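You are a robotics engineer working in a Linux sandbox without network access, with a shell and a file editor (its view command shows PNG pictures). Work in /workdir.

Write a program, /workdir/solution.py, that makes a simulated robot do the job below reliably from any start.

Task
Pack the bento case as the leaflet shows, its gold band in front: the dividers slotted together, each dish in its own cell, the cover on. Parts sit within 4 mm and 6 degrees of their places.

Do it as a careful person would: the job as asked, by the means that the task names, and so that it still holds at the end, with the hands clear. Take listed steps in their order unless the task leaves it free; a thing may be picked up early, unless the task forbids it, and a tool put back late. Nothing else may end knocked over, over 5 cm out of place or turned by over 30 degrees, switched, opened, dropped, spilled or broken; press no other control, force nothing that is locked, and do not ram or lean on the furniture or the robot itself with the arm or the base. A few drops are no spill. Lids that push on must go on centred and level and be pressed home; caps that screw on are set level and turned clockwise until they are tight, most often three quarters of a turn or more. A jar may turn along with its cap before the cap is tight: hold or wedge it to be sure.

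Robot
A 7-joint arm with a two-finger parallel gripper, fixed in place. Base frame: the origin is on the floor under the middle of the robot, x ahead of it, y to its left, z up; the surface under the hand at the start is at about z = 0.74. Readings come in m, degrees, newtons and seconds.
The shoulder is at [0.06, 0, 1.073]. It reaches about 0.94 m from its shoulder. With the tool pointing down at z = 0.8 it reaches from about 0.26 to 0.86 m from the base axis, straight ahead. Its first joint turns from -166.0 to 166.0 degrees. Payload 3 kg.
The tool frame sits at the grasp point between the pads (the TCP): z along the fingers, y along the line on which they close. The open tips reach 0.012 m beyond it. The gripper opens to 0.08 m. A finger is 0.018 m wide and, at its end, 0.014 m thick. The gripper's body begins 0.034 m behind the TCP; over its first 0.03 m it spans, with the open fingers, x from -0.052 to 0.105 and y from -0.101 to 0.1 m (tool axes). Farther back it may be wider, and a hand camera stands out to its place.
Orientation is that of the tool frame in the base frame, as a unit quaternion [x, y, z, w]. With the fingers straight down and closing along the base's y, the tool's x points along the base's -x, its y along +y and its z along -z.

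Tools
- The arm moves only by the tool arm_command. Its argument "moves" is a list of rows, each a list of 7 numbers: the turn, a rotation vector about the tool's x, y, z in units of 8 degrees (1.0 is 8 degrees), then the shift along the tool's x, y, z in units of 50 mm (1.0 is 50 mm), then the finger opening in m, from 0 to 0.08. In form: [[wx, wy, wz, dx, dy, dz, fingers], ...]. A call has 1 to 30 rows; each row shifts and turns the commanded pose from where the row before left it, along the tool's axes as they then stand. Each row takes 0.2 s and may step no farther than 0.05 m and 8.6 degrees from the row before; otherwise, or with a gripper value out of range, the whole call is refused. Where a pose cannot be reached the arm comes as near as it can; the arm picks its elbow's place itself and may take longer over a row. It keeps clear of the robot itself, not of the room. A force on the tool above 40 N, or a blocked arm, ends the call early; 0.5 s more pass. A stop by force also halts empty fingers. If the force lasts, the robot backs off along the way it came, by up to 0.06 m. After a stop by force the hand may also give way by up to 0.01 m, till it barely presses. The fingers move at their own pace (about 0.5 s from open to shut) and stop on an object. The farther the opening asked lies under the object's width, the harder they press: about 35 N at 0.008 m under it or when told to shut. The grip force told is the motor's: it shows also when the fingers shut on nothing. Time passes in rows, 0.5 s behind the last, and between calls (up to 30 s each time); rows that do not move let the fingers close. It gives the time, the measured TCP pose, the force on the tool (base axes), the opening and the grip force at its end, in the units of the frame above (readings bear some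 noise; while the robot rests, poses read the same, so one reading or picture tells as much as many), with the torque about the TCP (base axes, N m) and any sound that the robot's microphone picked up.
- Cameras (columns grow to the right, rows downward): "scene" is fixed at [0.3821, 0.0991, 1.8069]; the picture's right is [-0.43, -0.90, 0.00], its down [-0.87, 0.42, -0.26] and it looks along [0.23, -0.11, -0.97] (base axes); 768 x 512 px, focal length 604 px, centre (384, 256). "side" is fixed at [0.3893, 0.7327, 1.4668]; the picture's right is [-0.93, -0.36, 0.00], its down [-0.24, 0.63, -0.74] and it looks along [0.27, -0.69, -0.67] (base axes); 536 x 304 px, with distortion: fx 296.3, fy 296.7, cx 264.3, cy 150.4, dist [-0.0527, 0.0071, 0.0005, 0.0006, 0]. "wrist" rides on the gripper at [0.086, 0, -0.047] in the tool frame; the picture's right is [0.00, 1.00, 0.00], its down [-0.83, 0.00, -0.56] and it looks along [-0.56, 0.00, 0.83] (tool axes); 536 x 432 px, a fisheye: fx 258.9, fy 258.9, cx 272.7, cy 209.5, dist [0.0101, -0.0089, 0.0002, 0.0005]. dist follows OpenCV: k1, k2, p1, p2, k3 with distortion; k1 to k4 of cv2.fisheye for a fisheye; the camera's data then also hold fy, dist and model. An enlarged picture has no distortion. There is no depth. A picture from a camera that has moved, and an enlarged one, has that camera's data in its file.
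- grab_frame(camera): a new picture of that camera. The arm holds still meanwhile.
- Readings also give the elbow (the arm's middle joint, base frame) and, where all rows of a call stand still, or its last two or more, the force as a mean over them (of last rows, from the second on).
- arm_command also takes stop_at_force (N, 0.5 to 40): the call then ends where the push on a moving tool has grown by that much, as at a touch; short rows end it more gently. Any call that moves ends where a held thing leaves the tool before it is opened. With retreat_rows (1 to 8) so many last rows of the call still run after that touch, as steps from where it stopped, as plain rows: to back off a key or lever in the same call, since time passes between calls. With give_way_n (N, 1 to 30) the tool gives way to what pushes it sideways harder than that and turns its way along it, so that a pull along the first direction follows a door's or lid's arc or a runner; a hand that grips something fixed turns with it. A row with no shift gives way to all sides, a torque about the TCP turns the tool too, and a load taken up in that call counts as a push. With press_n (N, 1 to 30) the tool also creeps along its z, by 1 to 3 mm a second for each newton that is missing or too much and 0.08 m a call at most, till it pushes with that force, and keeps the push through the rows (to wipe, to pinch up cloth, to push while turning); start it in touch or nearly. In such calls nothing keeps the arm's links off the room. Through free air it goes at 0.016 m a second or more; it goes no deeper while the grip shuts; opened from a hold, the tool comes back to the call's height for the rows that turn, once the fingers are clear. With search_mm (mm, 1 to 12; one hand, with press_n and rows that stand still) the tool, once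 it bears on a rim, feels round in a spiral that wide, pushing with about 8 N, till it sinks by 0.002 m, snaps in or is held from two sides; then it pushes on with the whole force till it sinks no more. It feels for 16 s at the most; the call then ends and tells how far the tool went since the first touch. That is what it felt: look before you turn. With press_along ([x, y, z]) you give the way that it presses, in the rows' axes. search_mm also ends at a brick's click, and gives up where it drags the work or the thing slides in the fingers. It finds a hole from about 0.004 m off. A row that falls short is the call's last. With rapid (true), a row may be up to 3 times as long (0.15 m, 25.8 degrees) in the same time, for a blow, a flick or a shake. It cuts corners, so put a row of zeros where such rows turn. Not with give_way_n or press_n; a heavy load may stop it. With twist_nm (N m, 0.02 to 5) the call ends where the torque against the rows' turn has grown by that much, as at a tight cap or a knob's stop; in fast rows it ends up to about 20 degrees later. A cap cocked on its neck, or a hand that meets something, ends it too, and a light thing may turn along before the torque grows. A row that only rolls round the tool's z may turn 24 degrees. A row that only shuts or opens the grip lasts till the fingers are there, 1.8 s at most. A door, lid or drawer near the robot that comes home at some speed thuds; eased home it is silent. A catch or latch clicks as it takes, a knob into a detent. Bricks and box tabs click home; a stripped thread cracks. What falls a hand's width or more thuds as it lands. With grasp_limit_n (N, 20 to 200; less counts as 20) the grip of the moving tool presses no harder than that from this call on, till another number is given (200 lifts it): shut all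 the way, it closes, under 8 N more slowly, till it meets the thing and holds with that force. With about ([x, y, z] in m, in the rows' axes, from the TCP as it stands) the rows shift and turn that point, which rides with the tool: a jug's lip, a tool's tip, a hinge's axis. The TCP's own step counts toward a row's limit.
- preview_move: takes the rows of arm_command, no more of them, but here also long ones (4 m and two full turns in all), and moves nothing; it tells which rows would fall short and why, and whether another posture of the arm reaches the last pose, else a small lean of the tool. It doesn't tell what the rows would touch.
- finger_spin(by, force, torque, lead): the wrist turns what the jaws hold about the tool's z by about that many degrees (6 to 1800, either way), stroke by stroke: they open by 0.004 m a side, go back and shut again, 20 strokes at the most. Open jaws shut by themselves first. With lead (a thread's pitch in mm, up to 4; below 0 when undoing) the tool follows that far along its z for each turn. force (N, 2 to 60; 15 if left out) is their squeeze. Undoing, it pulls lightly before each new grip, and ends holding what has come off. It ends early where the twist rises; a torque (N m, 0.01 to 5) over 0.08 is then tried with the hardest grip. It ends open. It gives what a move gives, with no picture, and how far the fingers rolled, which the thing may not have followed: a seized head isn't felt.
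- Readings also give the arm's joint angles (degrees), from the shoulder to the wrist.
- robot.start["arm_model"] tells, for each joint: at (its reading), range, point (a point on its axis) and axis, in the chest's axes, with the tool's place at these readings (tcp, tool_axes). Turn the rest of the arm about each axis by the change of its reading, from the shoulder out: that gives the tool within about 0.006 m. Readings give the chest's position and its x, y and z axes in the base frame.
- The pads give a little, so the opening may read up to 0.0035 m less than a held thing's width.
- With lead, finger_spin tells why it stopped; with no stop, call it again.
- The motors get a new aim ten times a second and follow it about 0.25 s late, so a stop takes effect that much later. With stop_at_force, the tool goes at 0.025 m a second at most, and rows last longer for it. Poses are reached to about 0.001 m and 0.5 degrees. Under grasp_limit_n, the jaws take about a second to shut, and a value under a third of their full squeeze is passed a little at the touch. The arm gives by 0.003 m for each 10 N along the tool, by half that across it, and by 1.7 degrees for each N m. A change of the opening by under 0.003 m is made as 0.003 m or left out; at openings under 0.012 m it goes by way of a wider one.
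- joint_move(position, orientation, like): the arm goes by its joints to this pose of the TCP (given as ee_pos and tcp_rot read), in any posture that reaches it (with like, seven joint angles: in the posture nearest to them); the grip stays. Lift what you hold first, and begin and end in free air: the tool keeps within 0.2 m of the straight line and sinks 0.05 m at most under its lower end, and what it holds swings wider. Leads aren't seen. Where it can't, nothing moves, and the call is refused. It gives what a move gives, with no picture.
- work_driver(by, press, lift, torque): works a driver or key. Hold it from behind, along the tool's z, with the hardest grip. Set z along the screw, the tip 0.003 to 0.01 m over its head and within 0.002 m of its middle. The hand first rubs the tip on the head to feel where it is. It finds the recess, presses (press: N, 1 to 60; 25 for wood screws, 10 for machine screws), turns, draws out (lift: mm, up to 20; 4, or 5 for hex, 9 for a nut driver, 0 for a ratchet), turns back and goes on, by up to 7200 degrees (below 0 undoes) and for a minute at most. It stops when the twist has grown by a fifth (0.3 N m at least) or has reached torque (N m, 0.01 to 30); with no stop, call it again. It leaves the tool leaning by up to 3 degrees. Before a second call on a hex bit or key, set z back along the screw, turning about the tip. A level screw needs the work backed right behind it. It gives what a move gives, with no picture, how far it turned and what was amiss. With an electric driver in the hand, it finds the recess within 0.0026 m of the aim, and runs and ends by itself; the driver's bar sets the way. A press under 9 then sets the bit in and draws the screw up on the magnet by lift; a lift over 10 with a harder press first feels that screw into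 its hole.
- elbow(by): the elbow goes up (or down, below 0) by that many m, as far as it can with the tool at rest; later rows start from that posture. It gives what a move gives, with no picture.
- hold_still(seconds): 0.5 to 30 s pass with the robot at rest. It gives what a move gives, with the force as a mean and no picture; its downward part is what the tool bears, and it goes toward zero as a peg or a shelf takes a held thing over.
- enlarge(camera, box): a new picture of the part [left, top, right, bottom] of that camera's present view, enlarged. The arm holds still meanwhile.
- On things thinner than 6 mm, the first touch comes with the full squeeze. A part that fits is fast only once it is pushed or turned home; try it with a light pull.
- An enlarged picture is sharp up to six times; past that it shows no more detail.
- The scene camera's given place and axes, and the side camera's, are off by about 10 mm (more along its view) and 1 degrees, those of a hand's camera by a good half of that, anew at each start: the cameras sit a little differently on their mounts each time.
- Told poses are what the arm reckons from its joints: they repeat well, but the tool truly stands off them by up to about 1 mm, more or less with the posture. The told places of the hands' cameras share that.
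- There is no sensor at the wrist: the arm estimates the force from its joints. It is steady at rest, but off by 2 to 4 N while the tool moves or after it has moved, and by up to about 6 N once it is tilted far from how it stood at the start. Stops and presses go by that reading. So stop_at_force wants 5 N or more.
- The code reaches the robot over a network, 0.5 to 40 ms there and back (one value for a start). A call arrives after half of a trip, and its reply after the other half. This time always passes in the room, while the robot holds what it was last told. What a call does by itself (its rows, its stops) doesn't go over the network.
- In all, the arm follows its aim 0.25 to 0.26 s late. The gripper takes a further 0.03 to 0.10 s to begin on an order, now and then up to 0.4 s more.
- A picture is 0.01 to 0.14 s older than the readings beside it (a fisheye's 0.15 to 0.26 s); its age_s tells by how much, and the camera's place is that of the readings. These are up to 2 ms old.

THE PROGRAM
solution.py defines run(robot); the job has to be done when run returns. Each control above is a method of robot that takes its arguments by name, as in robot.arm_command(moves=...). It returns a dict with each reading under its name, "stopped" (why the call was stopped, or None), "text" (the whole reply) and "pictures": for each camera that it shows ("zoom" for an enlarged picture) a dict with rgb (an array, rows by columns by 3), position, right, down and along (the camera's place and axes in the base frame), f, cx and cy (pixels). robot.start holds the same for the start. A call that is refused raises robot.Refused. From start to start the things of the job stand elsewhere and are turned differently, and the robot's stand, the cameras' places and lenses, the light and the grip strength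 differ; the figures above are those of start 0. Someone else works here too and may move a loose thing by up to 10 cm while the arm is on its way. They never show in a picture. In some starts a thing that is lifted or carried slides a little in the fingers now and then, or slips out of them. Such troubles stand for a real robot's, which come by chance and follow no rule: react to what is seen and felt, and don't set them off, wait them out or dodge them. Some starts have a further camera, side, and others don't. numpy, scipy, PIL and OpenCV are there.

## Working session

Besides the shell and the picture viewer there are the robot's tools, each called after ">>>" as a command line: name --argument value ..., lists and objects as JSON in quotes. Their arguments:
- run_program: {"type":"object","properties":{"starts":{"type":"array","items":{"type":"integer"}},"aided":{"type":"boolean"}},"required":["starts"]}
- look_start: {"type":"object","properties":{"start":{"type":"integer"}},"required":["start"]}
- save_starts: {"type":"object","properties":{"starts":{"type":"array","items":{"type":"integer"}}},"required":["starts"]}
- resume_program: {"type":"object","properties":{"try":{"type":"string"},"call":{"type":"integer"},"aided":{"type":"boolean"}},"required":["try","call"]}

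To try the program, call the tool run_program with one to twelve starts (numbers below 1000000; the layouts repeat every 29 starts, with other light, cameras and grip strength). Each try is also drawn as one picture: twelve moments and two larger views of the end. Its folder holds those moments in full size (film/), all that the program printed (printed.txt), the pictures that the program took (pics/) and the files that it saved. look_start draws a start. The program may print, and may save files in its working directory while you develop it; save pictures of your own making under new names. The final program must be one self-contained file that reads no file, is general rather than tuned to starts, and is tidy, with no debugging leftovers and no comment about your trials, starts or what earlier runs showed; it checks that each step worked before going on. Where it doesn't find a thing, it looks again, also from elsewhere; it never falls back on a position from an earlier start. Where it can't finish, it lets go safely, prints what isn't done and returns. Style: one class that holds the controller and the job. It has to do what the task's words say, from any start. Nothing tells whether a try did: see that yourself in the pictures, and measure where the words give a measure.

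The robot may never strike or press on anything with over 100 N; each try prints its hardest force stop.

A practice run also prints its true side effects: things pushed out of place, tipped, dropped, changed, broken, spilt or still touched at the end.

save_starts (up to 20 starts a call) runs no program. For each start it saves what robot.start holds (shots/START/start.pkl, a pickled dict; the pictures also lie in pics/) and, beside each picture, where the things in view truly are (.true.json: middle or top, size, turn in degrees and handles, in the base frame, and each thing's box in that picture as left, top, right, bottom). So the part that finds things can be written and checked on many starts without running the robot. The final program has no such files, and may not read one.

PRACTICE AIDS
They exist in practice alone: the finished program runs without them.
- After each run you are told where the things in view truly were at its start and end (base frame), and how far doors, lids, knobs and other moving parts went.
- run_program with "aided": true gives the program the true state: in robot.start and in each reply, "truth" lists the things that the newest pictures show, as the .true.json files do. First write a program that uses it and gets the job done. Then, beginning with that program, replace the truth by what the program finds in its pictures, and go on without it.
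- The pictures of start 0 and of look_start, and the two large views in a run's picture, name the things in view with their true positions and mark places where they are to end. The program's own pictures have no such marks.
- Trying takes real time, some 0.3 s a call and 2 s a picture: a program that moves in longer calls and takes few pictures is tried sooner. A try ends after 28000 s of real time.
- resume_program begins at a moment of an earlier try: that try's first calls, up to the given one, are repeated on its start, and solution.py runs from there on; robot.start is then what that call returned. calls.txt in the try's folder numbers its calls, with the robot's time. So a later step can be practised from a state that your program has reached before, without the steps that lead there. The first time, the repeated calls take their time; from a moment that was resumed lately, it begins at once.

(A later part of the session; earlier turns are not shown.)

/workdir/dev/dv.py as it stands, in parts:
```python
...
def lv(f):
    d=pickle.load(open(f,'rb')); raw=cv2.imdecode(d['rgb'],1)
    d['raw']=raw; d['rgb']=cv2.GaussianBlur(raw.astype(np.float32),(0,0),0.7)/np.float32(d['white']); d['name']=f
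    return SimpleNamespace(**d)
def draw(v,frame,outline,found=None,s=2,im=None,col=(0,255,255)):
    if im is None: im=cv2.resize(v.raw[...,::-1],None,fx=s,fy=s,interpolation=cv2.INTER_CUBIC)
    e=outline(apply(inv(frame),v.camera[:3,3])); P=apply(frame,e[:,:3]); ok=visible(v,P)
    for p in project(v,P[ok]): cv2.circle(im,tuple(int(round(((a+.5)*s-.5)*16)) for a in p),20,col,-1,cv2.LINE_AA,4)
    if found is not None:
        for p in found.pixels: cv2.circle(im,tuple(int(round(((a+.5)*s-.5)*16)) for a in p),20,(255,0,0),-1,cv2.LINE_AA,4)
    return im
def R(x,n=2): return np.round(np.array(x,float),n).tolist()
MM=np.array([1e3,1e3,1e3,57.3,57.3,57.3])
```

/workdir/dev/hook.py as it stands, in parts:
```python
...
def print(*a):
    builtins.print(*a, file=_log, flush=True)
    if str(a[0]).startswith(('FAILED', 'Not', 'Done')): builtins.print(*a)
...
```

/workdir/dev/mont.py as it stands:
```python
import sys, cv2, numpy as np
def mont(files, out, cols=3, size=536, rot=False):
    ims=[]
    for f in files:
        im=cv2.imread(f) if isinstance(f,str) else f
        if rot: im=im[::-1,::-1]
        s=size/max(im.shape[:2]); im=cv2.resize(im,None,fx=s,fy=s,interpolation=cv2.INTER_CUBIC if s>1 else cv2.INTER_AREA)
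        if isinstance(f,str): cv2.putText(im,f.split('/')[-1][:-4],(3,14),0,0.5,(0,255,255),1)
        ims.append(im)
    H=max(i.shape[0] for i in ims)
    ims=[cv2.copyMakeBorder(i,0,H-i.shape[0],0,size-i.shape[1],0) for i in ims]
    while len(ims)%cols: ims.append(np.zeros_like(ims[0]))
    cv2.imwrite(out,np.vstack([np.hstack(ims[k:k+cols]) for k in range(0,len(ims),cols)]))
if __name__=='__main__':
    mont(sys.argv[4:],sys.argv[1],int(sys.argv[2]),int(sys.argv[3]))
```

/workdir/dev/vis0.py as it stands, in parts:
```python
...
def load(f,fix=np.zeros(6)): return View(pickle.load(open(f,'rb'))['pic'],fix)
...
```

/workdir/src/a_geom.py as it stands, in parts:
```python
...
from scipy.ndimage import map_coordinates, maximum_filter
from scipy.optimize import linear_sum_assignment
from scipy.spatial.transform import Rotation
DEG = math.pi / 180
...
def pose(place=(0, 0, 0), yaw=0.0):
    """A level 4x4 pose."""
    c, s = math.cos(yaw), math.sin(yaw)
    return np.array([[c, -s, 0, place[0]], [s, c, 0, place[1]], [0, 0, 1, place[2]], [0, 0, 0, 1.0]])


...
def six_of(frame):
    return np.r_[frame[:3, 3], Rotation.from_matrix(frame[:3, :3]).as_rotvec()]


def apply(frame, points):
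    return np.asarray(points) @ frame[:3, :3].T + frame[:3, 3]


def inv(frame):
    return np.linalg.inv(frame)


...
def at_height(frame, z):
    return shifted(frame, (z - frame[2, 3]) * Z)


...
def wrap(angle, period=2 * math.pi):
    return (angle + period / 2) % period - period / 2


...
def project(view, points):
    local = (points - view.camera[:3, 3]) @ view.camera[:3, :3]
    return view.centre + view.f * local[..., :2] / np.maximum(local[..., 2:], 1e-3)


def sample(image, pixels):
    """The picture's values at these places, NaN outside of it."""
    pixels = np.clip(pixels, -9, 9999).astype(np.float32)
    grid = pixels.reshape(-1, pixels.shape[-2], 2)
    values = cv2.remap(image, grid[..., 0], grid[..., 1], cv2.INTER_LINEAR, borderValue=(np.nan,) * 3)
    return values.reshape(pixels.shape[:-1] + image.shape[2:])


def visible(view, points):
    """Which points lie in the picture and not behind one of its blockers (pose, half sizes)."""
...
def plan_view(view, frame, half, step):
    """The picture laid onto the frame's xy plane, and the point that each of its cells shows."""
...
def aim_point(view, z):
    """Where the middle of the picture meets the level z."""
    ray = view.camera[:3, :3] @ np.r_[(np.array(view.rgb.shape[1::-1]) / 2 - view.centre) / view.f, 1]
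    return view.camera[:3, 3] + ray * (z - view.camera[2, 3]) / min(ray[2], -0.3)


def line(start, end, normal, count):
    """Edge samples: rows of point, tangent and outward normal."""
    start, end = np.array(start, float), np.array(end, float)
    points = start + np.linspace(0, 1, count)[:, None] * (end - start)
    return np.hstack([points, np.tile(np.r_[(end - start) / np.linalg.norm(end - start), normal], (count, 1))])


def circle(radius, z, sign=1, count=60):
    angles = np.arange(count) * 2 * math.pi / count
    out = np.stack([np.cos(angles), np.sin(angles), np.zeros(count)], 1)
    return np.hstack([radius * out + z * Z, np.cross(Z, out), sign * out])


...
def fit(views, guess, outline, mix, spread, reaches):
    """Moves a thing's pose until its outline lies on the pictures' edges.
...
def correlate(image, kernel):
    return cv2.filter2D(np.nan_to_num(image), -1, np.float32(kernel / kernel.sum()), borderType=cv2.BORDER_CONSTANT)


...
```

```bash
cd /workdir; cat src/d_dishes.py dev/hook.py dev/e9.py dev/dv.py dev/sh.py dev/t6.py
```

```text
    # ------------------------------------------------------------ the dishes

    def cell(self, name):
        """The dish's place in the case's frame."""
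        return pose(np.r_[np.multiply(DISHES[name][0], CELL), RIM_IN_CASE - CASE_TOP])

    def in_case(self, place):
        return (np.abs(apply(inv(self.case), place)[:2]) < CASE_INNER).all()

    def see_dishes(self, view, centre, half):
        """Notes where the dishes in this part of the picture stand; gives their names."""
        seen = []
        for level in (RIM_ON_TRAY, RIM_IN_CASE):
            for name, dish in spot_dishes(view, np.r_[centre[:2], self.table + level], half).items():
                if self.in_case(dish[:3, 3]) == (level == RIM_IN_CASE):
                    self.dishes[name] = pose(dish[:3, 3], yaw_of(self.dishes.get(name, self.tray)))
                    seen.append(name)
        return seen

    def survey_dishes(self):
        """Finds the tray by its dishes, and the turn that they have in common."""
        self.opening = 0.08
        self.tray = pose(self.beside_case(-0.27), yaw_of(self.row()))
        for view in self.search(self.tray[:3, 3]):
            seen = self.see_dishes(view, aim_point(view, self.table), 0.3)
            turns = [wrap(pattern_yaw(view, name, self.dishes[name]) - yaw_of(self.tray))
                     for name in seen if min(DISHES[name][3], default=9) < 4 and name not in PATTERN_SLACK]
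            if len(turns) > 2:
                self.tray = pose(np.mean([self.dishes[name][:3, 3] for name in seen], 0), yaw_of(self.tray) + np.median(turns))
                break
        self.dishes = {name: pose(dish[:3, 3], yaw_of(self.tray)) for name, dish in self.dishes.items()}
        self.note('dishes', len(self.dishes), yaw_of(self.tray) / DEG)

    def find_dish(self, name):
        """Finds a dish again that is not where it was."""
        hint = self.dishes.get(name, self.tray)[:3, 3]
        self.opening = 0.08
        if not any(name in self.see_dishes(view, aim_point(view, self.table), 0.3) for view in self.search(hint)):
            raise RuntimeError(f'the {name} dish is not to be seen')

    def sight_dish(self, name):
        """Measures the dish from above; False if it is no longer near its noted place."""
        view, before = self.snap(42 * DEG), self.dishes[name]
        if self.in_case(before[:3, 3]) and self.sight_case(view) is None:
            self.find_case()
            return False
        if name not in self.see_dishes(view, before[:3, 3], 0.09):
            return False
        self.dishes[name] = pose(self.dishes[name][:3, 3], pattern_yaw(view, name, self.dishes[name]))
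        self.note('sight', name, (six_of(inv(before) @ self.dishes[name]) * [1e3, 1e3, 1, 1, 1, 57.3])[[0, 1, 5]])
        return gap(before, self.dishes[name]) < 0.015

    def dish_grip(self, name):
        """The best way to take the dish: the tool's pose, the dish's pose in it, and whether that serves for its cell.

        In the cell the fingers have to stand in opposite corners. A dish too far off for that is first set nearer.
        """
        dish, goal = self.dishes[name], self.case @ self.cell(name)
        others = np.array([other[:2, 3] for key, other in self.dishes.items() if key != name] + [(9, 9)])
        repeats, corner = min(DISHES[name][3], default=12), math.atan2(*CELL)
        as_on_tray = abs(wrap(yaw_of(dish) - yaw_of(self.tray))) < 10 * DEG
        direct = product([True], range(repeats), (corner, -corner, math.pi - corner, corner - math.pi), range(-15, 13, 3))
        nearer = product([False], [0], np.arange(0, 360, 15) * DEG, range(-30, 13, 3))
        options = []
        for serves, turn, heading, lean in (*direct, *nearer):
            grip = hand(abs(lean) * 1e-4 * Z, heading, lean * DEG)
            take = dish @ pose(yaw=2 * math.pi * turn / repeats) @ grip
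            put = goal @ grip if serves else pose(self.tray[:3, 3], yaw_of(dish)) @ grip
            if all(reachable(tool, 0.003) and reachable(at_height(tool, self.table + CARRY)) for tool in (take, put)):
                room = np.linalg.norm(apply(take, FINGER_OUTLINE)[:, None, :2] - others, axis=-1).min() - DISH_RADIUS
                body = apply(inv(self.row()) @ take, HAND_OUTLINE)
                toward_leaflet = np.minimum(body[:, 1] - 0.17, 0.27 - np.abs(body[:, 0])).max()
                cost = (5 * (not serves) + 8 * (turn > 0 and as_on_tray) + abs(lean) / 10 + abs(wrist_turn(take)) / 6
                        + 2000 * max(0, 0.004 - room) + 100 * max(0, toward_leaflet))
                options.append((cost, take, inv(grip), serves))
        if not options:
            raise RuntimeError(f'the {name} dish is out of reach')
        return min(options, key=lambda option: option[0])[1:]

    def set_down(self, held, place):
        """Lowers the held dish onto its place; False if it comes to bear higher up."""
        self.travel(shifted(place, 0.031 * Z) @ inv(held))
        proud = self.lower(shifted(place, -0.0015 * Z) @ inv(held))
        self.note('set down', proud * 1e3, self.reading['grip_width'])
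        return proud < 0.009

    def move_dish(self, name):
        """Takes the dish by its sides and puts it into its cell, or back where it stood if it does not go in."""
        take, held, serves = self.dish_grip(name)
        self.note('grip', name, serves, wrist_turn(take) / DEG, math.asin(take[2, 0]) / DEG, wrap(yaw_of(take @ held) - yaw_of(self.dishes[name])) / DEG)
        self.opening = 0.056
        self.travel(shifted(take, 0.024 * Z))
        if self.lower(take) < 0.003 and abs(self.set_fingers(0) - 2 * DISH_RADIUS) < 0.005:
            del self.dishes[name]
            self.move(shifted(self.aim, 0.03 * Z), pace=0.012)
            if serves:
                self.over_case(self.cell(name) @ inv(held))
            place = self.case @ self.cell(name) if serves else pose(self.tray[:3, 3], yaw_of(take @ held))
            if not self.set_down(held, place):
                place = take @ held
                self.set_down(held, place)
            self.dishes[name] = place
        self.set_fingers(0.056)
        self.move(shifted(self.aim, 0.025 * Z), pace=0.015)

    def dish_in_place(self, name):
        off = six_of(inv(self.case @ self.cell(name)) @ self.dishes[name])
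        return math.hypot(*off[:2]) < 0.0028 and abs(off[5]) < 4.5 * DEG

    def pack_dish(self, name):
        for _ in range(7):
            if name in self.dishes:
                self.opening = 0.056
                above = gap(self.aim, self.dishes[name]) < 0.02
                self.travel(at_height(self.aim if above else self.dish_grip(name)[0], self.table + CARRY))
            if name not in self.dishes or not self.sight_dish(name):
                self.find_dish(name)
            elif self.dish_in_place(name):
                self.note('PACKED', name, (six_of(inv(self.case @ self.cell(name)) @ self.dishes[name]) * [1e3, 1e3, 1, 1, 1, 57.3])[[0, 1, 5]])
                return
            else:
                self.move_dish(name)
        raise RuntimeError(f'the {name} dish does not get into its cell')

    def pack_dishes(self):
        self.tag = 'tray'
        self.survey_dishes()
        for name in sorted(DISHES, key=lambda name: gap(self.dishes.get(name, self.tray), pose(SHOULDER))):
            self.tag = name.split()[0]
            self.pack_dish(name)



import pickle, time, builtins
_log = open('log.txt', 'w')
def print(*a):
    builtins.print(*a, file=_log, flush=True)
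    if str(a[0]).startswith(('FAILED', 'Not', 'Done')): builtins.print(*a)
class Rec(BentoPacker):
    count = 0
    tag = ''
    def snap(self, field=35 * DEG):
        v = super().snap(field)
        Rec.count += 1
        d = dict(vars(v)); d['rgb'] = cv2.imencode('.png', self._raw['rgb'])[1]; d['white'] = self.white
        d.update(truth=self._truth, case=self.case, table=self.table, clock=self.reading['clock'], width=self.reading['grip_width'])
        pickle.dump(d, open(f'v{Rec.count:03d}_{self.tag}.pkl', 'wb'))
        return v
    def __init__(self, robot):
        me = self
        class Spy:
            Refused = robot.Refused; start = robot.start
            def __getattr__(s, n): return getattr(robot, n)
            def enlarge(s, **k):
                r = robot.enlarge(**k); me._raw = r['pictures']['zoom']; me._truth = r.get('truth'); return r
            def arm_command(s, **k):
                r = robot.arm_command(**k)
                extra = [l for l in r['text'].split('\n') if not l.startswith(('clock', 'ee_pos', 'tcp_rot', 'contact_f', 'mean f', 'moment', 'grip_w', 'finger_f', 'joint', 'elbow', 'chest', 'stops so far'))]
                if extra or me.verbose: print('   ~', r['clock'], r['ee_pos'], r['contact_force'], r['grip_width'], r['finger_force'], [e[:70] for e in extra])
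                return r
        super().__init__(Spy())
    verbose = False
def run(robot):
    b = Rec(robot)
    b.tag = 'cal'; b.survey_case()
    try: b.fit_dividers(); b.pack_dishes()
    except RuntimeError as e: print('FAILED', e)
    b.opening = .08
    b.tag = 'end'; b.look(b.case[:3, 3], .22, 15 * DEG)
    if b._truth:
        T={t['name']:t for t in b._truth}; C=pose(T['bento case']['centre'],T['bento case']['yaw']*DEG)
        for n in DISHES:
            t=T.get(n+' dish')
            if t: print('TRUE',n,np.round(apply(inv(C@b.cell(n)),t['centre'])*1e3),t['yaw']-T['bento case']['yaw'],t['tilt'])
import sys, glob, pickle, importlib.util, os
import numpy as np, cv2
from types import SimpleNamespace
from mont import mont
_src=''.join(open(f).read() for f in sorted(glob.glob('/workdir/src/*.py')))
exec(compile(_src,'src','exec'))
def lv(f):
    d=pickle.load(open(f,'rb')); raw=cv2.imdecode(d['rgb'],1)
    d['raw']=raw; d['rgb']=cv2.GaussianBlur(raw.astype(np.float32),(0,0),0.7)/np.float32(d['white']); d['name']=f
    return SimpleNamespace(**d)
def draw(v,frame,outline,found=None,s=2,im=None,col=(0,255,255)):
    if im is None: im=cv2.resize(v.raw[...,::-1],None,fx=s,fy=s,interpolation=cv2.INTER_CUBIC)
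    e=outline(apply(inv(frame),v.camera[:3,3])); P=apply(frame,e[:,:3]); ok=visible(v,P)
    for p in project(v,P[ok]): cv2.circle(im,tuple(int(round(((a+.5)*s-.5)*16)) for a in p),20,col,-1,cv2.LINE_AA,4)
    if found is not None:
        for p in found.pixels: cv2.circle(im,tuple(int(round(((a+.5)*s-.5)*16)) for a in p),20,(255,0,0),-1,cv2.LINE_AA,4)
    return im
def R(x,n=2): return np.round(np.array(x,float),n).tolist()
MM=np.array([1e3,1e3,1e3,57.3,57.3,57.3])
import sys
from dv import *
d,cols,size=sys.argv[1],int(sys.argv[2]),int(sys.argv[3]); ims=[]
for tag in sys.argv[4:]:
    dd=d
    if ':' in tag: dd,tag=tag.split(':')
    for f in sorted(glob.glob(f'/workdir/runs/{dd}/v*_{tag}.pkl') or glob.glob(f'/workdir/runs/{dd}/v{tag}_*.pkl')):
        im=lv(f).raw[...,::-1].copy(); cv2.putText(im,f.split('/')[-1][1:-4],(3,16),0,.6,(255,0,255),2); ims.append(im)
mont(ims,'/workdir/tmp/a.png',cols,size)
from dv import *
last={}
for f in sorted(glob.glob(f'/workdir/runs/{sys.argv[1]}/v*.pkl')):
    v=lv(f)
    for t in v.truth or []:
        if not any(k in t['name'] for k in sys.argv[2:]): continue
        k=(t['centre'],t['yaw'],t['tilt'])
        if last.get(t['name'])!=k: print(f.split('/')[-1],R(v.clock,0),t['name'],k)
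        last[t['name']]=k
```

```bash
cd /workdir; ls runs/010_start0; cd dev; python sh.py 010_start0 3 560 cover0 cover1 cover2 010_start2:cover0 010_start2:cover1 010_start2:cover2; cat e4.py | head -40
```

```text
calls.txt
film
film.png
pics
printed.txt
solution.py
truth.pkl
v001_cal.pkl
v002_cal.pkl
v003_cal.pkl
v004_cal.pkl
v005_cal.pkl
v006_cal.pkl
v007_cal.pkl
v008_cal.pkl
v009_sweep0.pkl
v010_tray.pkl
v011_dish_brown.pkl
v012_dish_yellow.pkl
v013_dish_purple.pkl
v014_sweep1.pkl
v015_rack.pkl
v016_cover0.pkl
v017_cover1.pkl
v018_cover2.pkl
def run(robot):
    b = Rec(robot); b.verbose = False
    T = robot.start['truth']
    print([ (t['centre'], t['yaw']) for t in T if t['name'] == 'bento case'])
    b.tag = 'cal'; b.survey_case()
    c = b.case[:3, 3]; az = bearing(c)
    for k, sw in enumerate((-28, 28)):
        b.tag = f'sweep{k}'
        p = apply(pose(SHOULDER * X, az + sw * DEG), (math.hypot(c[0] - .06, c[1]) + .05, 0, c[2]))
        b.look(p, 0.38, 25 * DEG)
        if k == 0:
            D = [t for t in T if 'dish' in t['name']]
            m = np.mean([t['centre'] for t in D], 0); m[2] = .781
            b.tag = 'tray'; b.look(m, 0.27, 15 * DEG, box=(133, 70, 413, 350))
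            for t in [D[i] for i in np.random.permutation(len(D))[:3]]:
                p = np.array(t['centre']); p[2] = .781
                b.tag = 'dish_' + t['name'].split()[0]
                b.look(p, 0.17, 20 * DEG, box=(213, 150, 333, 270))
    D = [t for t in T if 'divider' in t['name'] and 'board' not in t['name']]
    m = np.mean([t['centre'] for t in D], 0); m[2] = .773
    h = az + wrap(D[0]['yaw'] * DEG - az, math.pi)
    b.tag = 'rack'; b.look(m, 0.22, 15 * DEG, h)
    t = [t for t in T if 'cover' in t['name']][0]
    p = np.array(t['centre']); p[2] = .805
    b.tag = 'cover0'; b.look(p, 0.25, 8 * DEG, h)
    b.tag = 'cover1'; b.look(p, 0.25, 15 * DEG, h + 90 * DEG)
    b.tag = 'cover2'; b.look(p, 0.25, 35 * DEG, h + 40 * DEG)
    pickle.dump(T, open('truth.pkl', 'wb'))
```

View /workdir/tmp/a.png

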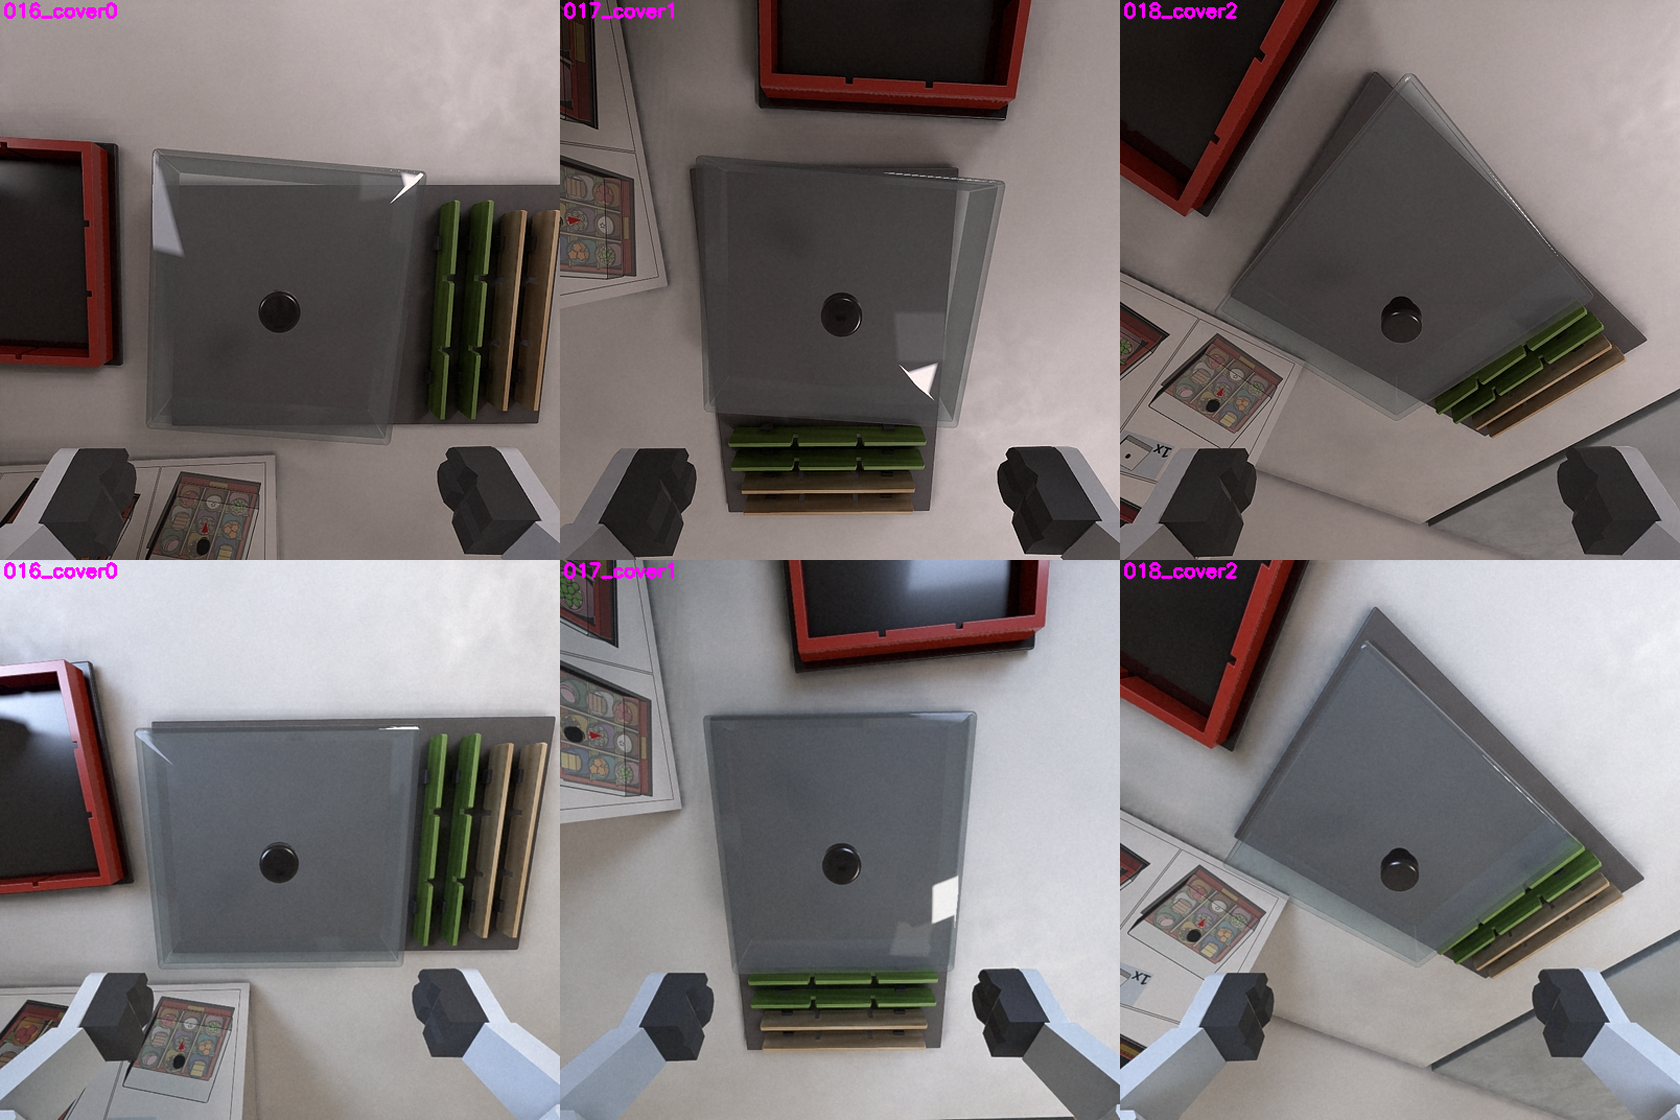

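```bash
cd /workdir/dev; cat > c1.py <<'E'
from dv import *
ims=[]
for s in (0,2,8,11,15,16,20,23):
    T=pickle.load(open(f'/workdir/runs/010_start{s}/truth.pkl','rb'))
    t=[t for t in T if 'cover' in t['name']][0]
    if s==0: print(t)
    for k in (0,):
        v=lv(glob.glob(f'/workdir/runs/010_start{s}/v*_cover{k}.pkl')[0])
        F=pose((*t['centre'][:2],.805),t['yaw']*DEG)
        rgb,_=plan_view(v,F,.125,.0005)
        im=np.nan_to_num(rgb)[::-1,:,::-1]
        im=np.clip((im/np.percentile(im,60))**.8*140,0,255).astype(np.uint8).copy()
        for sx in (-1,1):
            for sy in (-1,1):
                cv2.circle(im,(int(250+sx*200.5),int(250+sy*186)),2,(0,0,255),-1)
        cv2.putText(im,f"{s} {t['yaw']}",(3,16),0,.6,(255,0,255),2)
        ims.append(im)
mont(ims,'/workdir/tmp/a.png',4,500)
E
python c1.py
```

```text
{'name': 'clear cover', 'centre': [0.68, 0.227, 0.79], 'size': [0.205, 0.19, 0.082], 'yaw': 174.0, 'tilt': 0, 'foot_top_z': [0.749, 0.831]}
```

View /workdir/tmp/a.png

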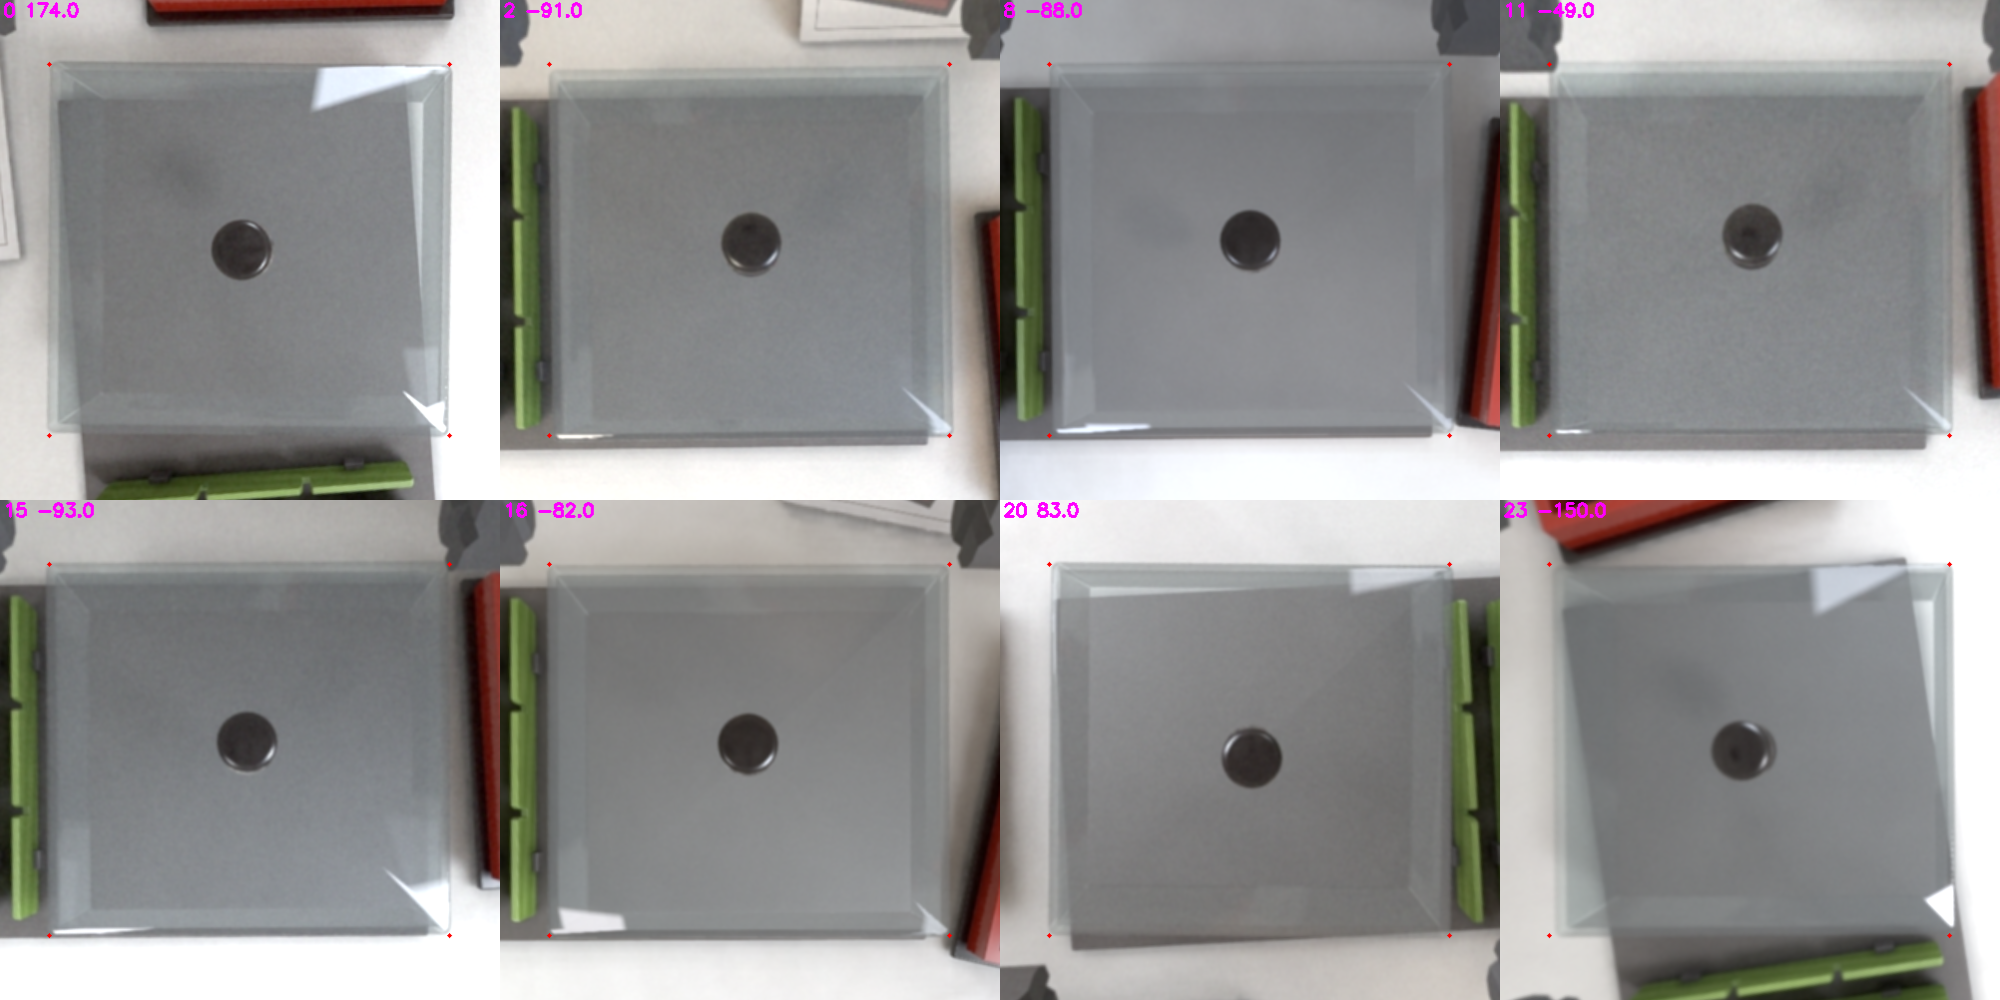

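```bash
cd /workdir; cat > src/a_parts3.py <<'E'


# ---------------------------------------------------------------- the cover

# The cover's frame lies in the middle of its top, x along its longer sides.
COVER_HALF, COVER_HEIGHT = (0.1, 0.0925), 0.056
COVER_ON_BOARD, COVER_ON_CASE = 0.065, 0.064
KNOB_RADIUS, KNOB_TOP, KNOB_HEAD = 0.0137, 0.026, 0.015


def knob_outline(eye):
    """The silhouette of the knob's head: its top's far edge and its foot's near edge."""
    top, foot = circle(KNOB_RADIUS, KNOB_TOP - 0.001), circle(KNOB_RADIUS, KNOB_TOP - KNOB_HEAD + 0.001)
    facing = ((eye - top[:, :3]) * top[:, 6:]).sum(1) > 0
    return np.vstack([top[~facing], foot[facing & (np.abs(top[:, 6:8] @ eye[:2]) < 0.7 * np.hypot(*eye[:2]))]])


def cover_outline():
    """The edges of the cover's top."""
    edges = []
    for axis, (out, along) in enumerate(((X, Y), (Y, X))):
        for side in (out, -out):
            middle, end = side * COVER_HALF[axis], along * (COVER_HALF[1 - axis] - 0.006)
            edges.append(line(middle - end, middle + end, side, 80))
    return np.vstack(edges)


def cover_score(view, cover):
    """The share of the cover's outline along which the picture shows an edge, however faint."""
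    edges = cover_outline()
    inside, outside = (np.log(sample(view.rgb, project(view, apply(cover, edges[:, :3] + d * edges[:, 6:]))).sum(1) + 30)
                       for d in (-0.0008, 0.0008))
    step = np.where(visible(view, apply(cover, edges[:, :3])), np.nan_to_num(inside - outside), 0)
    step = np.abs(step.reshape(-1, 10).mean(1))
    return np.mean(step / (step + 0.03))


def spot_knobs(view, level, half):
    """The darkest round spots at that level in the picture, the best first."""
    step = 0.0015
    rgb, points = plan_view(view, pose(aim_point(view, level)), half, step)
    shade = np.log(rgb.max(-1) + 10)
    radius, angle = np.hypot(*np.mgrid[-18:19, -18:19]) * step, np.arctan2(*np.mgrid[-18:19, -18:19])
    around = [correlate(shade, (np.abs(radius - 0.024) < 0.003) & (np.cos(angle - turn) > 0.9)) for turn in np.arange(8) * 45 * DEG]
    score = np.nan_to_num(np.min(around, 0) - correlate(np.nan_to_num(shade, nan=9), radius < KNOB_RADIUS - 0.002))
    peaks = (score == maximum_filter(score, 15)) & (score > 0.15)
    return points[peaks][np.argsort(-score[peaks])[:4]]


def spot_cover(view, top, half=0.3):
    """The best match for the cover with its top at that level, and its score."""
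    best = (0.0, None)
    for place in spot_knobs(view, top + KNOB_TOP - 0.005, half):
        knob, support = fit([view], at_height(pose(place), top), knob_outline, (-1, -1, -1), [0.003] * 2 + [1e-5] * 4, (8, 4, 2))
        for yaw in np.arange(0, 180, 0.5) * DEG if support > 0.5 else ():
            cover = pose(knob[:3, 3], yaw)
            best = max(best, (cover_score(view, cover), cover), key=lambda match: match[0])
    return best[1], best[0]
E
cd dev; cat > c2.py <<'E'
from dv import *
import time
ims=[]
for s in (0,2,8,11,15,16,20,23):
    T=pickle.load(open(f'/workdir/runs/010_start{s}/truth.pkl','rb'))
    t=[t for t in T if 'cover' in t['name']][0]
    F=pose((*t['centre'][:2],.805),t['yaw']*DEG)
    for k in ('cover0','cover1','cover2','sweep1','rack','sweep0'):
        v=lv(glob.glob(f'/workdir/runs/010_start{s}/v*_{k}.pkl')[0])
        t0=time.time()
        c,sc=spot_cover(v,v.table+COVER_ON_BOARD)
        if c is None: print(s,k,None, len(spot_knobs(v,v.table+.086,.3))); continue
        d=six_of(inv(F)@c)*MM
        sc90=max(cover_score(v,c@pose(yaw=a*DEG)) for a in np.arange(8,172,.5))
        print(s,k,R(sc),R(sc90),R(d[:3],1),R(wrap(d[5],180),1),R(time.time()-t0))
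        if k in('cover0','cover2'):
            im=draw(v,c,knob_outline); im=draw(v,c,lambda e:cover_outline()[::4],im=im); ims.append(im)
mont(ims[:8],'/workdir/tmp/a.png',4,500)
E
python c2.py
```

```text
0 cover0 0.69 0.57 [0.4, 0.5, -0.1] -1.0 0.91
0 cover1 0.75 0.52 [-0.3, 1.4, -0.1] -0.5 0.9
0 cover2 0.62 0.52 [0.7, 1.8, -0.1] 0.0 0.94
0 sweep1 0.62 0.43 [1.8, 1.1, -0.1] -3.0 0.75
0 rack None 0
0 sweep0 0.47 0.45 [-27.3, 446.2, -0.1] -45.0 1.08
2 cover0 0.66 0.53 [0.7, -2.1, -1.3] 0.0 0.68
2 cover1 0.79 0.43 [1.3, -1.3, -1.3] 0.5 0.6
2 cover2 0.59 0.4 [1.4, -2.2, -1.3] -0.5 0.72
2 sweep1 0.6 0.41 [-0.7, -2.8, -1.3] 0.5 0.7
2 rack None 1
2 sweep0 0.47 0.42 [443.6, -12.8, -1.3] -85.5 1.03
8 cover0 0.72 0.51 [1.1, 0.3, -0.3] 0.5 0.72
8 cover1 0.77 0.47 [1.6, 1.0, -0.3] 0.0 0.73
8 cover2 0.64 0.39 [1.7, -0.0, -0.3] 0.5 0.73
8 sweep1 0.55 0.43 [0.4, -0.4, -0.3] -1.5 1.03
8 rack None 1
8 sweep0 0.47 0.46 [449.0, 12.0, -0.3] -82.5 0.73
11 cover0 0.59 0.5 [0.6, 0.0, 0.0] 0.0 0.71
11 cover1 0.72 0.47 [0.8, 0.5, 0.0] -1.0 0.71
11 cover2 0.59 0.48 [1.4, -0.2, 0.0] -3.0 0.72
11 sweep1 0.58 0.43 [0.1, -1.3, 0.0] -2.0 0.7
11 rack None 3
11 sweep0 0.45 0.44 [444.7, 100.5, 0.0] 26.0 1.33
15 cover0 0.67 0.59 [-0.5, 0.1, -0.1] -3.0 0.73
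15 cover1 0.75 0.45 [0.1, 0.4, -0.1] 0.0 0.72
15 cover2 0.58 0.39 [0.2, -0.4, -0.1] -0.5 0.72
15 sweep1 0.59 0.45 [-1.1, -0.6, -0.1] -1.5 0.72
15 rack None 1
15 sweep0 0.54 0.52 [453.1, 5.4, -0.1] -1.5 0.84
16 cover0 0.7 0.51 [-0.6, -0.9, -0.4] -0.5 0.93
16 cover1 0.79 0.45 [0.1, -0.6, -0.4] 0.0 0.93
16 cover2 0.63 0.38 [-0.1, -1.4, -0.4] -1.0 1.32
16 sweep1 0.59 0.42 [-0.6, -1.7, -0.4] 0.5 0.88
16 rack None 3
16 sweep0 0.48 0.42 [441.7, -42.4, -0.4] -71.0 0.79
20 cover0 0.8 0.45 [0.3, 0.4, -0.1] 0.0 0.58
20 cover1 0.7 0.42 [-0.3, -0.1, -0.1] -0.5 0.56
20 cover2 0.7 0.41 [-0.5, 1.3, -0.1] -1.0 0.78
20 sweep1 0.6 0.48 [0.5, 1.0, -0.1] -3.0 0.55
20 rack None 2
20 sweep0 0.41 0.4 [-455.8, -83.4, -0.1] -57.0 0.56
23 cover0 0.68 0.55 [2.6, 0.1, -1.5] -1.0 0.55
23 cover1 0.77 0.59 [2.1, 0.8, -1.5] 0.5 0.58
23 cover2 0.53 0.47 [2.9, 1.3, -1.5] 1.5 0.85
23 sweep1 0.62 0.48 [3.3, -0.9, -1.5] -1.5 0.53
23 rack None 2
23 sweep0 0.45 0.45 [-172.7, 429.3, -1.5] 26.0 0.55
```

```bash
cd /workdir/dev; cat > c3.py <<'E'
from dv import *
rows=[]
for s in (0,2,8,11,15,16,20,23):
    T=pickle.load(open(f'/workdir/runs/010_start{s}/truth.pkl','rb'))
    t=[t for t in T if 'cover' in t['name']][0]
    row=[]
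    for k in ('cover1',):
        v=lv(glob.glob(f'/workdir/runs/010_start{s}/v*_{k}.pkl')[0])
        c,sc=spot_cover(v,.805)
        c=pose(c[:3,3],t['yaw']*DEG)
        for q in range(4):
            h=(.1,.0925)[q%2]
            P=np.stack(np.meshgrid(h+np.arange(-.012,.0121,.0002),np.arange(-.1,.1,.001),[0]),-1)[:,:,0]
            im=np.nan_to_num(sample(v.rgb,project(v,apply(c@pose(yaw=q*math.pi/2),P))))
            m=np.median(im[:,:30].mean(-1))
            im=np.clip((np.log(im+1)-np.log(m))*330+128,0,255).astype(np.uint8)[...,::-1].copy()
            im[::8,60]=(0,0,255); im[:,0]=0
            row.append(im)
    rows.append(np.hstack(row))
im=np.vstack([np.hstack(rows[i:i+2]) for i in range(0,8,2)])
cv2.imwrite('/workdir/tmp/a.png',cv2.resize(im,None,fx=1.8,fy=1.4))
E
python c3.py
```

```text
(no output)
```

View /workdir/tmp/a.png

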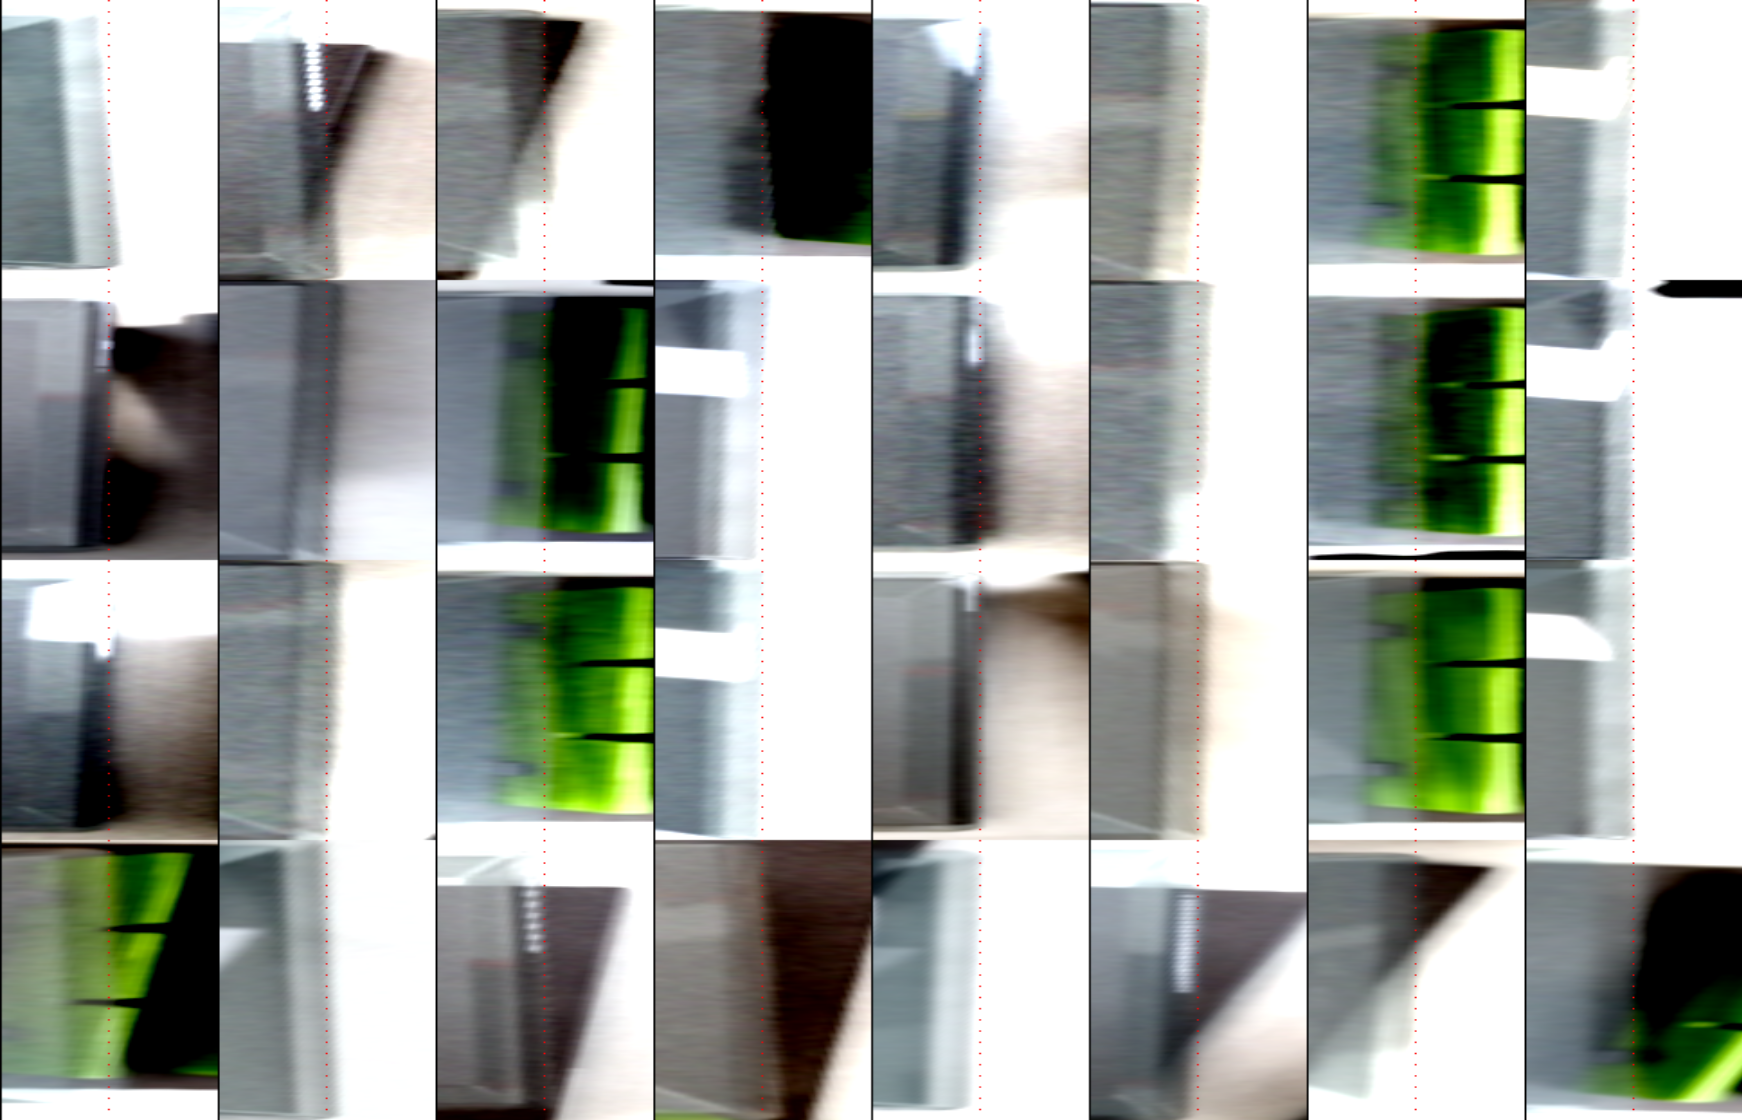

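```bash
cd /workdir; python - <<'E'
s=open('src/a_parts3.py').read()
a=s.index('def cover_outline'); b=s.index('def spot_knobs')
s=s[:a]+'''def cover_outline(inset=0.0):
    """The edges round the cover's top."""
    edges = []
    for axis, (out, along) in enumerate(((X, Y), (Y, X))):
        for side in (out, -out):
            middle, end = side * (COVER_HALF[axis] - inset) - COVER_WALL * Z, along * (COVER_HALF[1 - axis] - 0.008)
            edges.append(line(middle - end, middle + end, side, 80))
    return np.vstack(edges)


COVER_EDGES = np.array([cover_outline(0.0), cover_outline(COVER_WALL)])


def cover_score(view, cover):
    """The share of the cover's sides along which both faces of its wall show as edges, however faint."""
    points, out = COVER_EDGES[..., :3], COVER_EDGES[..., 6:]
    inside, outside = (np.log(sample(view.rgb, project(view, apply(cover, points + d * out))).sum(-1) + 30)
                       for d in (-0.0008, 0.0008))
    step = np.where(visible(view, apply(cover, points)), np.nan_to_num(inside - outside), 0)
    step = np.abs(step.reshape(2, -1, 10).mean(2))
    return np.mean(np.sqrt(np.prod(step / (step + 0.06), 0)))


def fit_cover(view, guess):
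    """Moves the cover's pose to where it scores best; gives the pose and the score."""
    def moved(four):
        return guess @ pose(0.001 * four[:3], four[3] * DEG)

    best = minimize(lambda four: 0.002 * four @ four - cover_score(view, moved(four)), np.zeros(4), method='Nelder-Mead',
                    options={'initial_simplex': np.vstack([np.zeros(4), np.eye(4)]), 'xatol': 0.05, 'fatol': 0.001})
    return moved(best.x), -best.fun


'''+s[b:]
s=s.replace("COVER_HALF, COVER_HEIGHT = (0.1, 0.0925), 0.056","COVER_HALF, COVER_HEIGHT, COVER_WALL = (0.1025, 0.095), 0.056, 0.004")
s=s.replace("    return best[1], best[0]","    return fit_cover(view, best[1]) if best[1] is not None else (None, 0.0)")
s=s.replace("np.arange(0, 180, 0.5)","np.arange(180)")
open('src/a_parts3.py','w').write(s)
s=open('src/a_geom.py').read()
s=s.replace("import linear_sum_assignment","import minimize")
open('src/a_geom.py','w').write(s)
E
cd dev; sed -i "s/np.arange(8,172,.5)/np.arange(8,172,1)/; s/'rack',//" c2.py; python c2.py
```

```text
0 cover0 0.59 0.34 [-0.6, 0.5, -0.6] -0.3 0.67
0 cover1 0.65 0.34 [-0.7, 0.2, -0.8] -0.5 0.65
0 cover2 0.44 0.37 [0.8, 1.2, 0.4] -1.9 0.62
0 sweep1 0.44 0.28 [2.8, 0.5, -0.3] -0.8 0.6
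0 sweep0 0.35 0.32 [-62.7, 434.8, 0.2] 17.0 1.02
2 cover0 0.51 0.35 [0.7, -2.6, -0.8] -0.1 0.63
2 cover1 0.64 0.26 [0.6, -1.2, -1.7] 0.7 0.63
2 cover2 0.42 0.24 [1.6, -2.0, -0.5] 0.1 0.64
2 sweep1 0.43 0.26 [-0.9, -4.6, -1.9] 0.7 0.61
2 sweep0 0.34 0.29 [442.2, -12.8, -1.5] -86.6 0.84
8 cover0 0.61 0.31 [1.1, 0.2, -1.0] 0.5 0.62
8 cover1 0.67 0.28 [0.8, 1.0, -1.4] 0.4 0.65
8 cover2 0.47 0.23 [0.8, 0.7, -0.1] 0.5 0.66
8 sweep1 0.47 0.26 [0.4, -0.4, 0.5] 0.6 0.83
8 sweep0 0.34 0.31 [448.5, 13.0, -0.8] -81.8 0.65
11 cover0 0.49 0.33 [0.1, 1.1, 0.5] 0.3 0.62
11 cover1 0.63 0.31 [0.5, 0.7, -0.1] 0.4 0.62
11 cover2 0.41 0.27 [0.5, 0.1, -0.1] -1.7 0.63
11 sweep1 0.48 0.28 [-0.2, -2.1, 0.0] 0.2 0.61
11 sweep0 0.32 0.3 [445.1, 100.7, -0.0] 22.6 1.03
15 cover0 0.6 0.33 [0.3, 0.5, 0.7] 0.3 0.64
15 cover1 0.58 0.27 [-0.7, 0.5, -0.2] 0.3 0.66
15 cover2 0.45 0.24 [-0.7, 0.5, -0.4] 0.3 0.66
15 sweep1 0.52 0.28 [-1.4, -1.5, -0.7] 0.4 0.62
15 sweep0 0.37 0.35 [453.1, 5.4, -0.0] -82.9 0.83
16 cover0 0.62 0.3 [-0.8, -0.4, -0.6] 0.2 0.67
16 cover1 0.62 0.26 [-0.9, -0.3, -1.1] 0.2 0.63
16 cover2 0.43 0.25 [-0.3, -1.4, 0.7] -0.9 0.83
16 sweep1 0.46 0.26 [-0.8, -3.2, -1.1] 0.0 0.63
16 sweep0 0.31 0.28 [440.6, -42.8, -0.4] -69.0 0.82
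20 cover0 0.59 0.29 [0.2, 0.2, -1.2] -0.1 0.65
20 cover1 0.57 0.29 [0.7, -0.3, -1.1] -0.6 0.63
20 cover2 0.5 0.27 [0.8, 0.6, 0.6] -0.7 0.84
20 sweep1 0.57 0.31 [0.6, 2.4, -1.2] -0.2 0.63
20 sweep0 0.31 0.28 [-456.2, -83.7, -0.0] -70.4 0.64
23 cover0 0.56 0.41 [1.4, 0.8, -0.9] 0.5 0.61
23 cover1 0.62 0.35 [2.1, -0.6, -2.5] 0.4 0.49
23 cover2 0.32 0.29 [3.1, 1.2, -1.2] -2.7 0.52
23 sweep1 0.41 0.31 [2.7, -0.3, -0.7] -0.3 0.4
23 sweep0 0.34 0.33 [-171.7, 429.0, -1.5] 29.7 0.48
```

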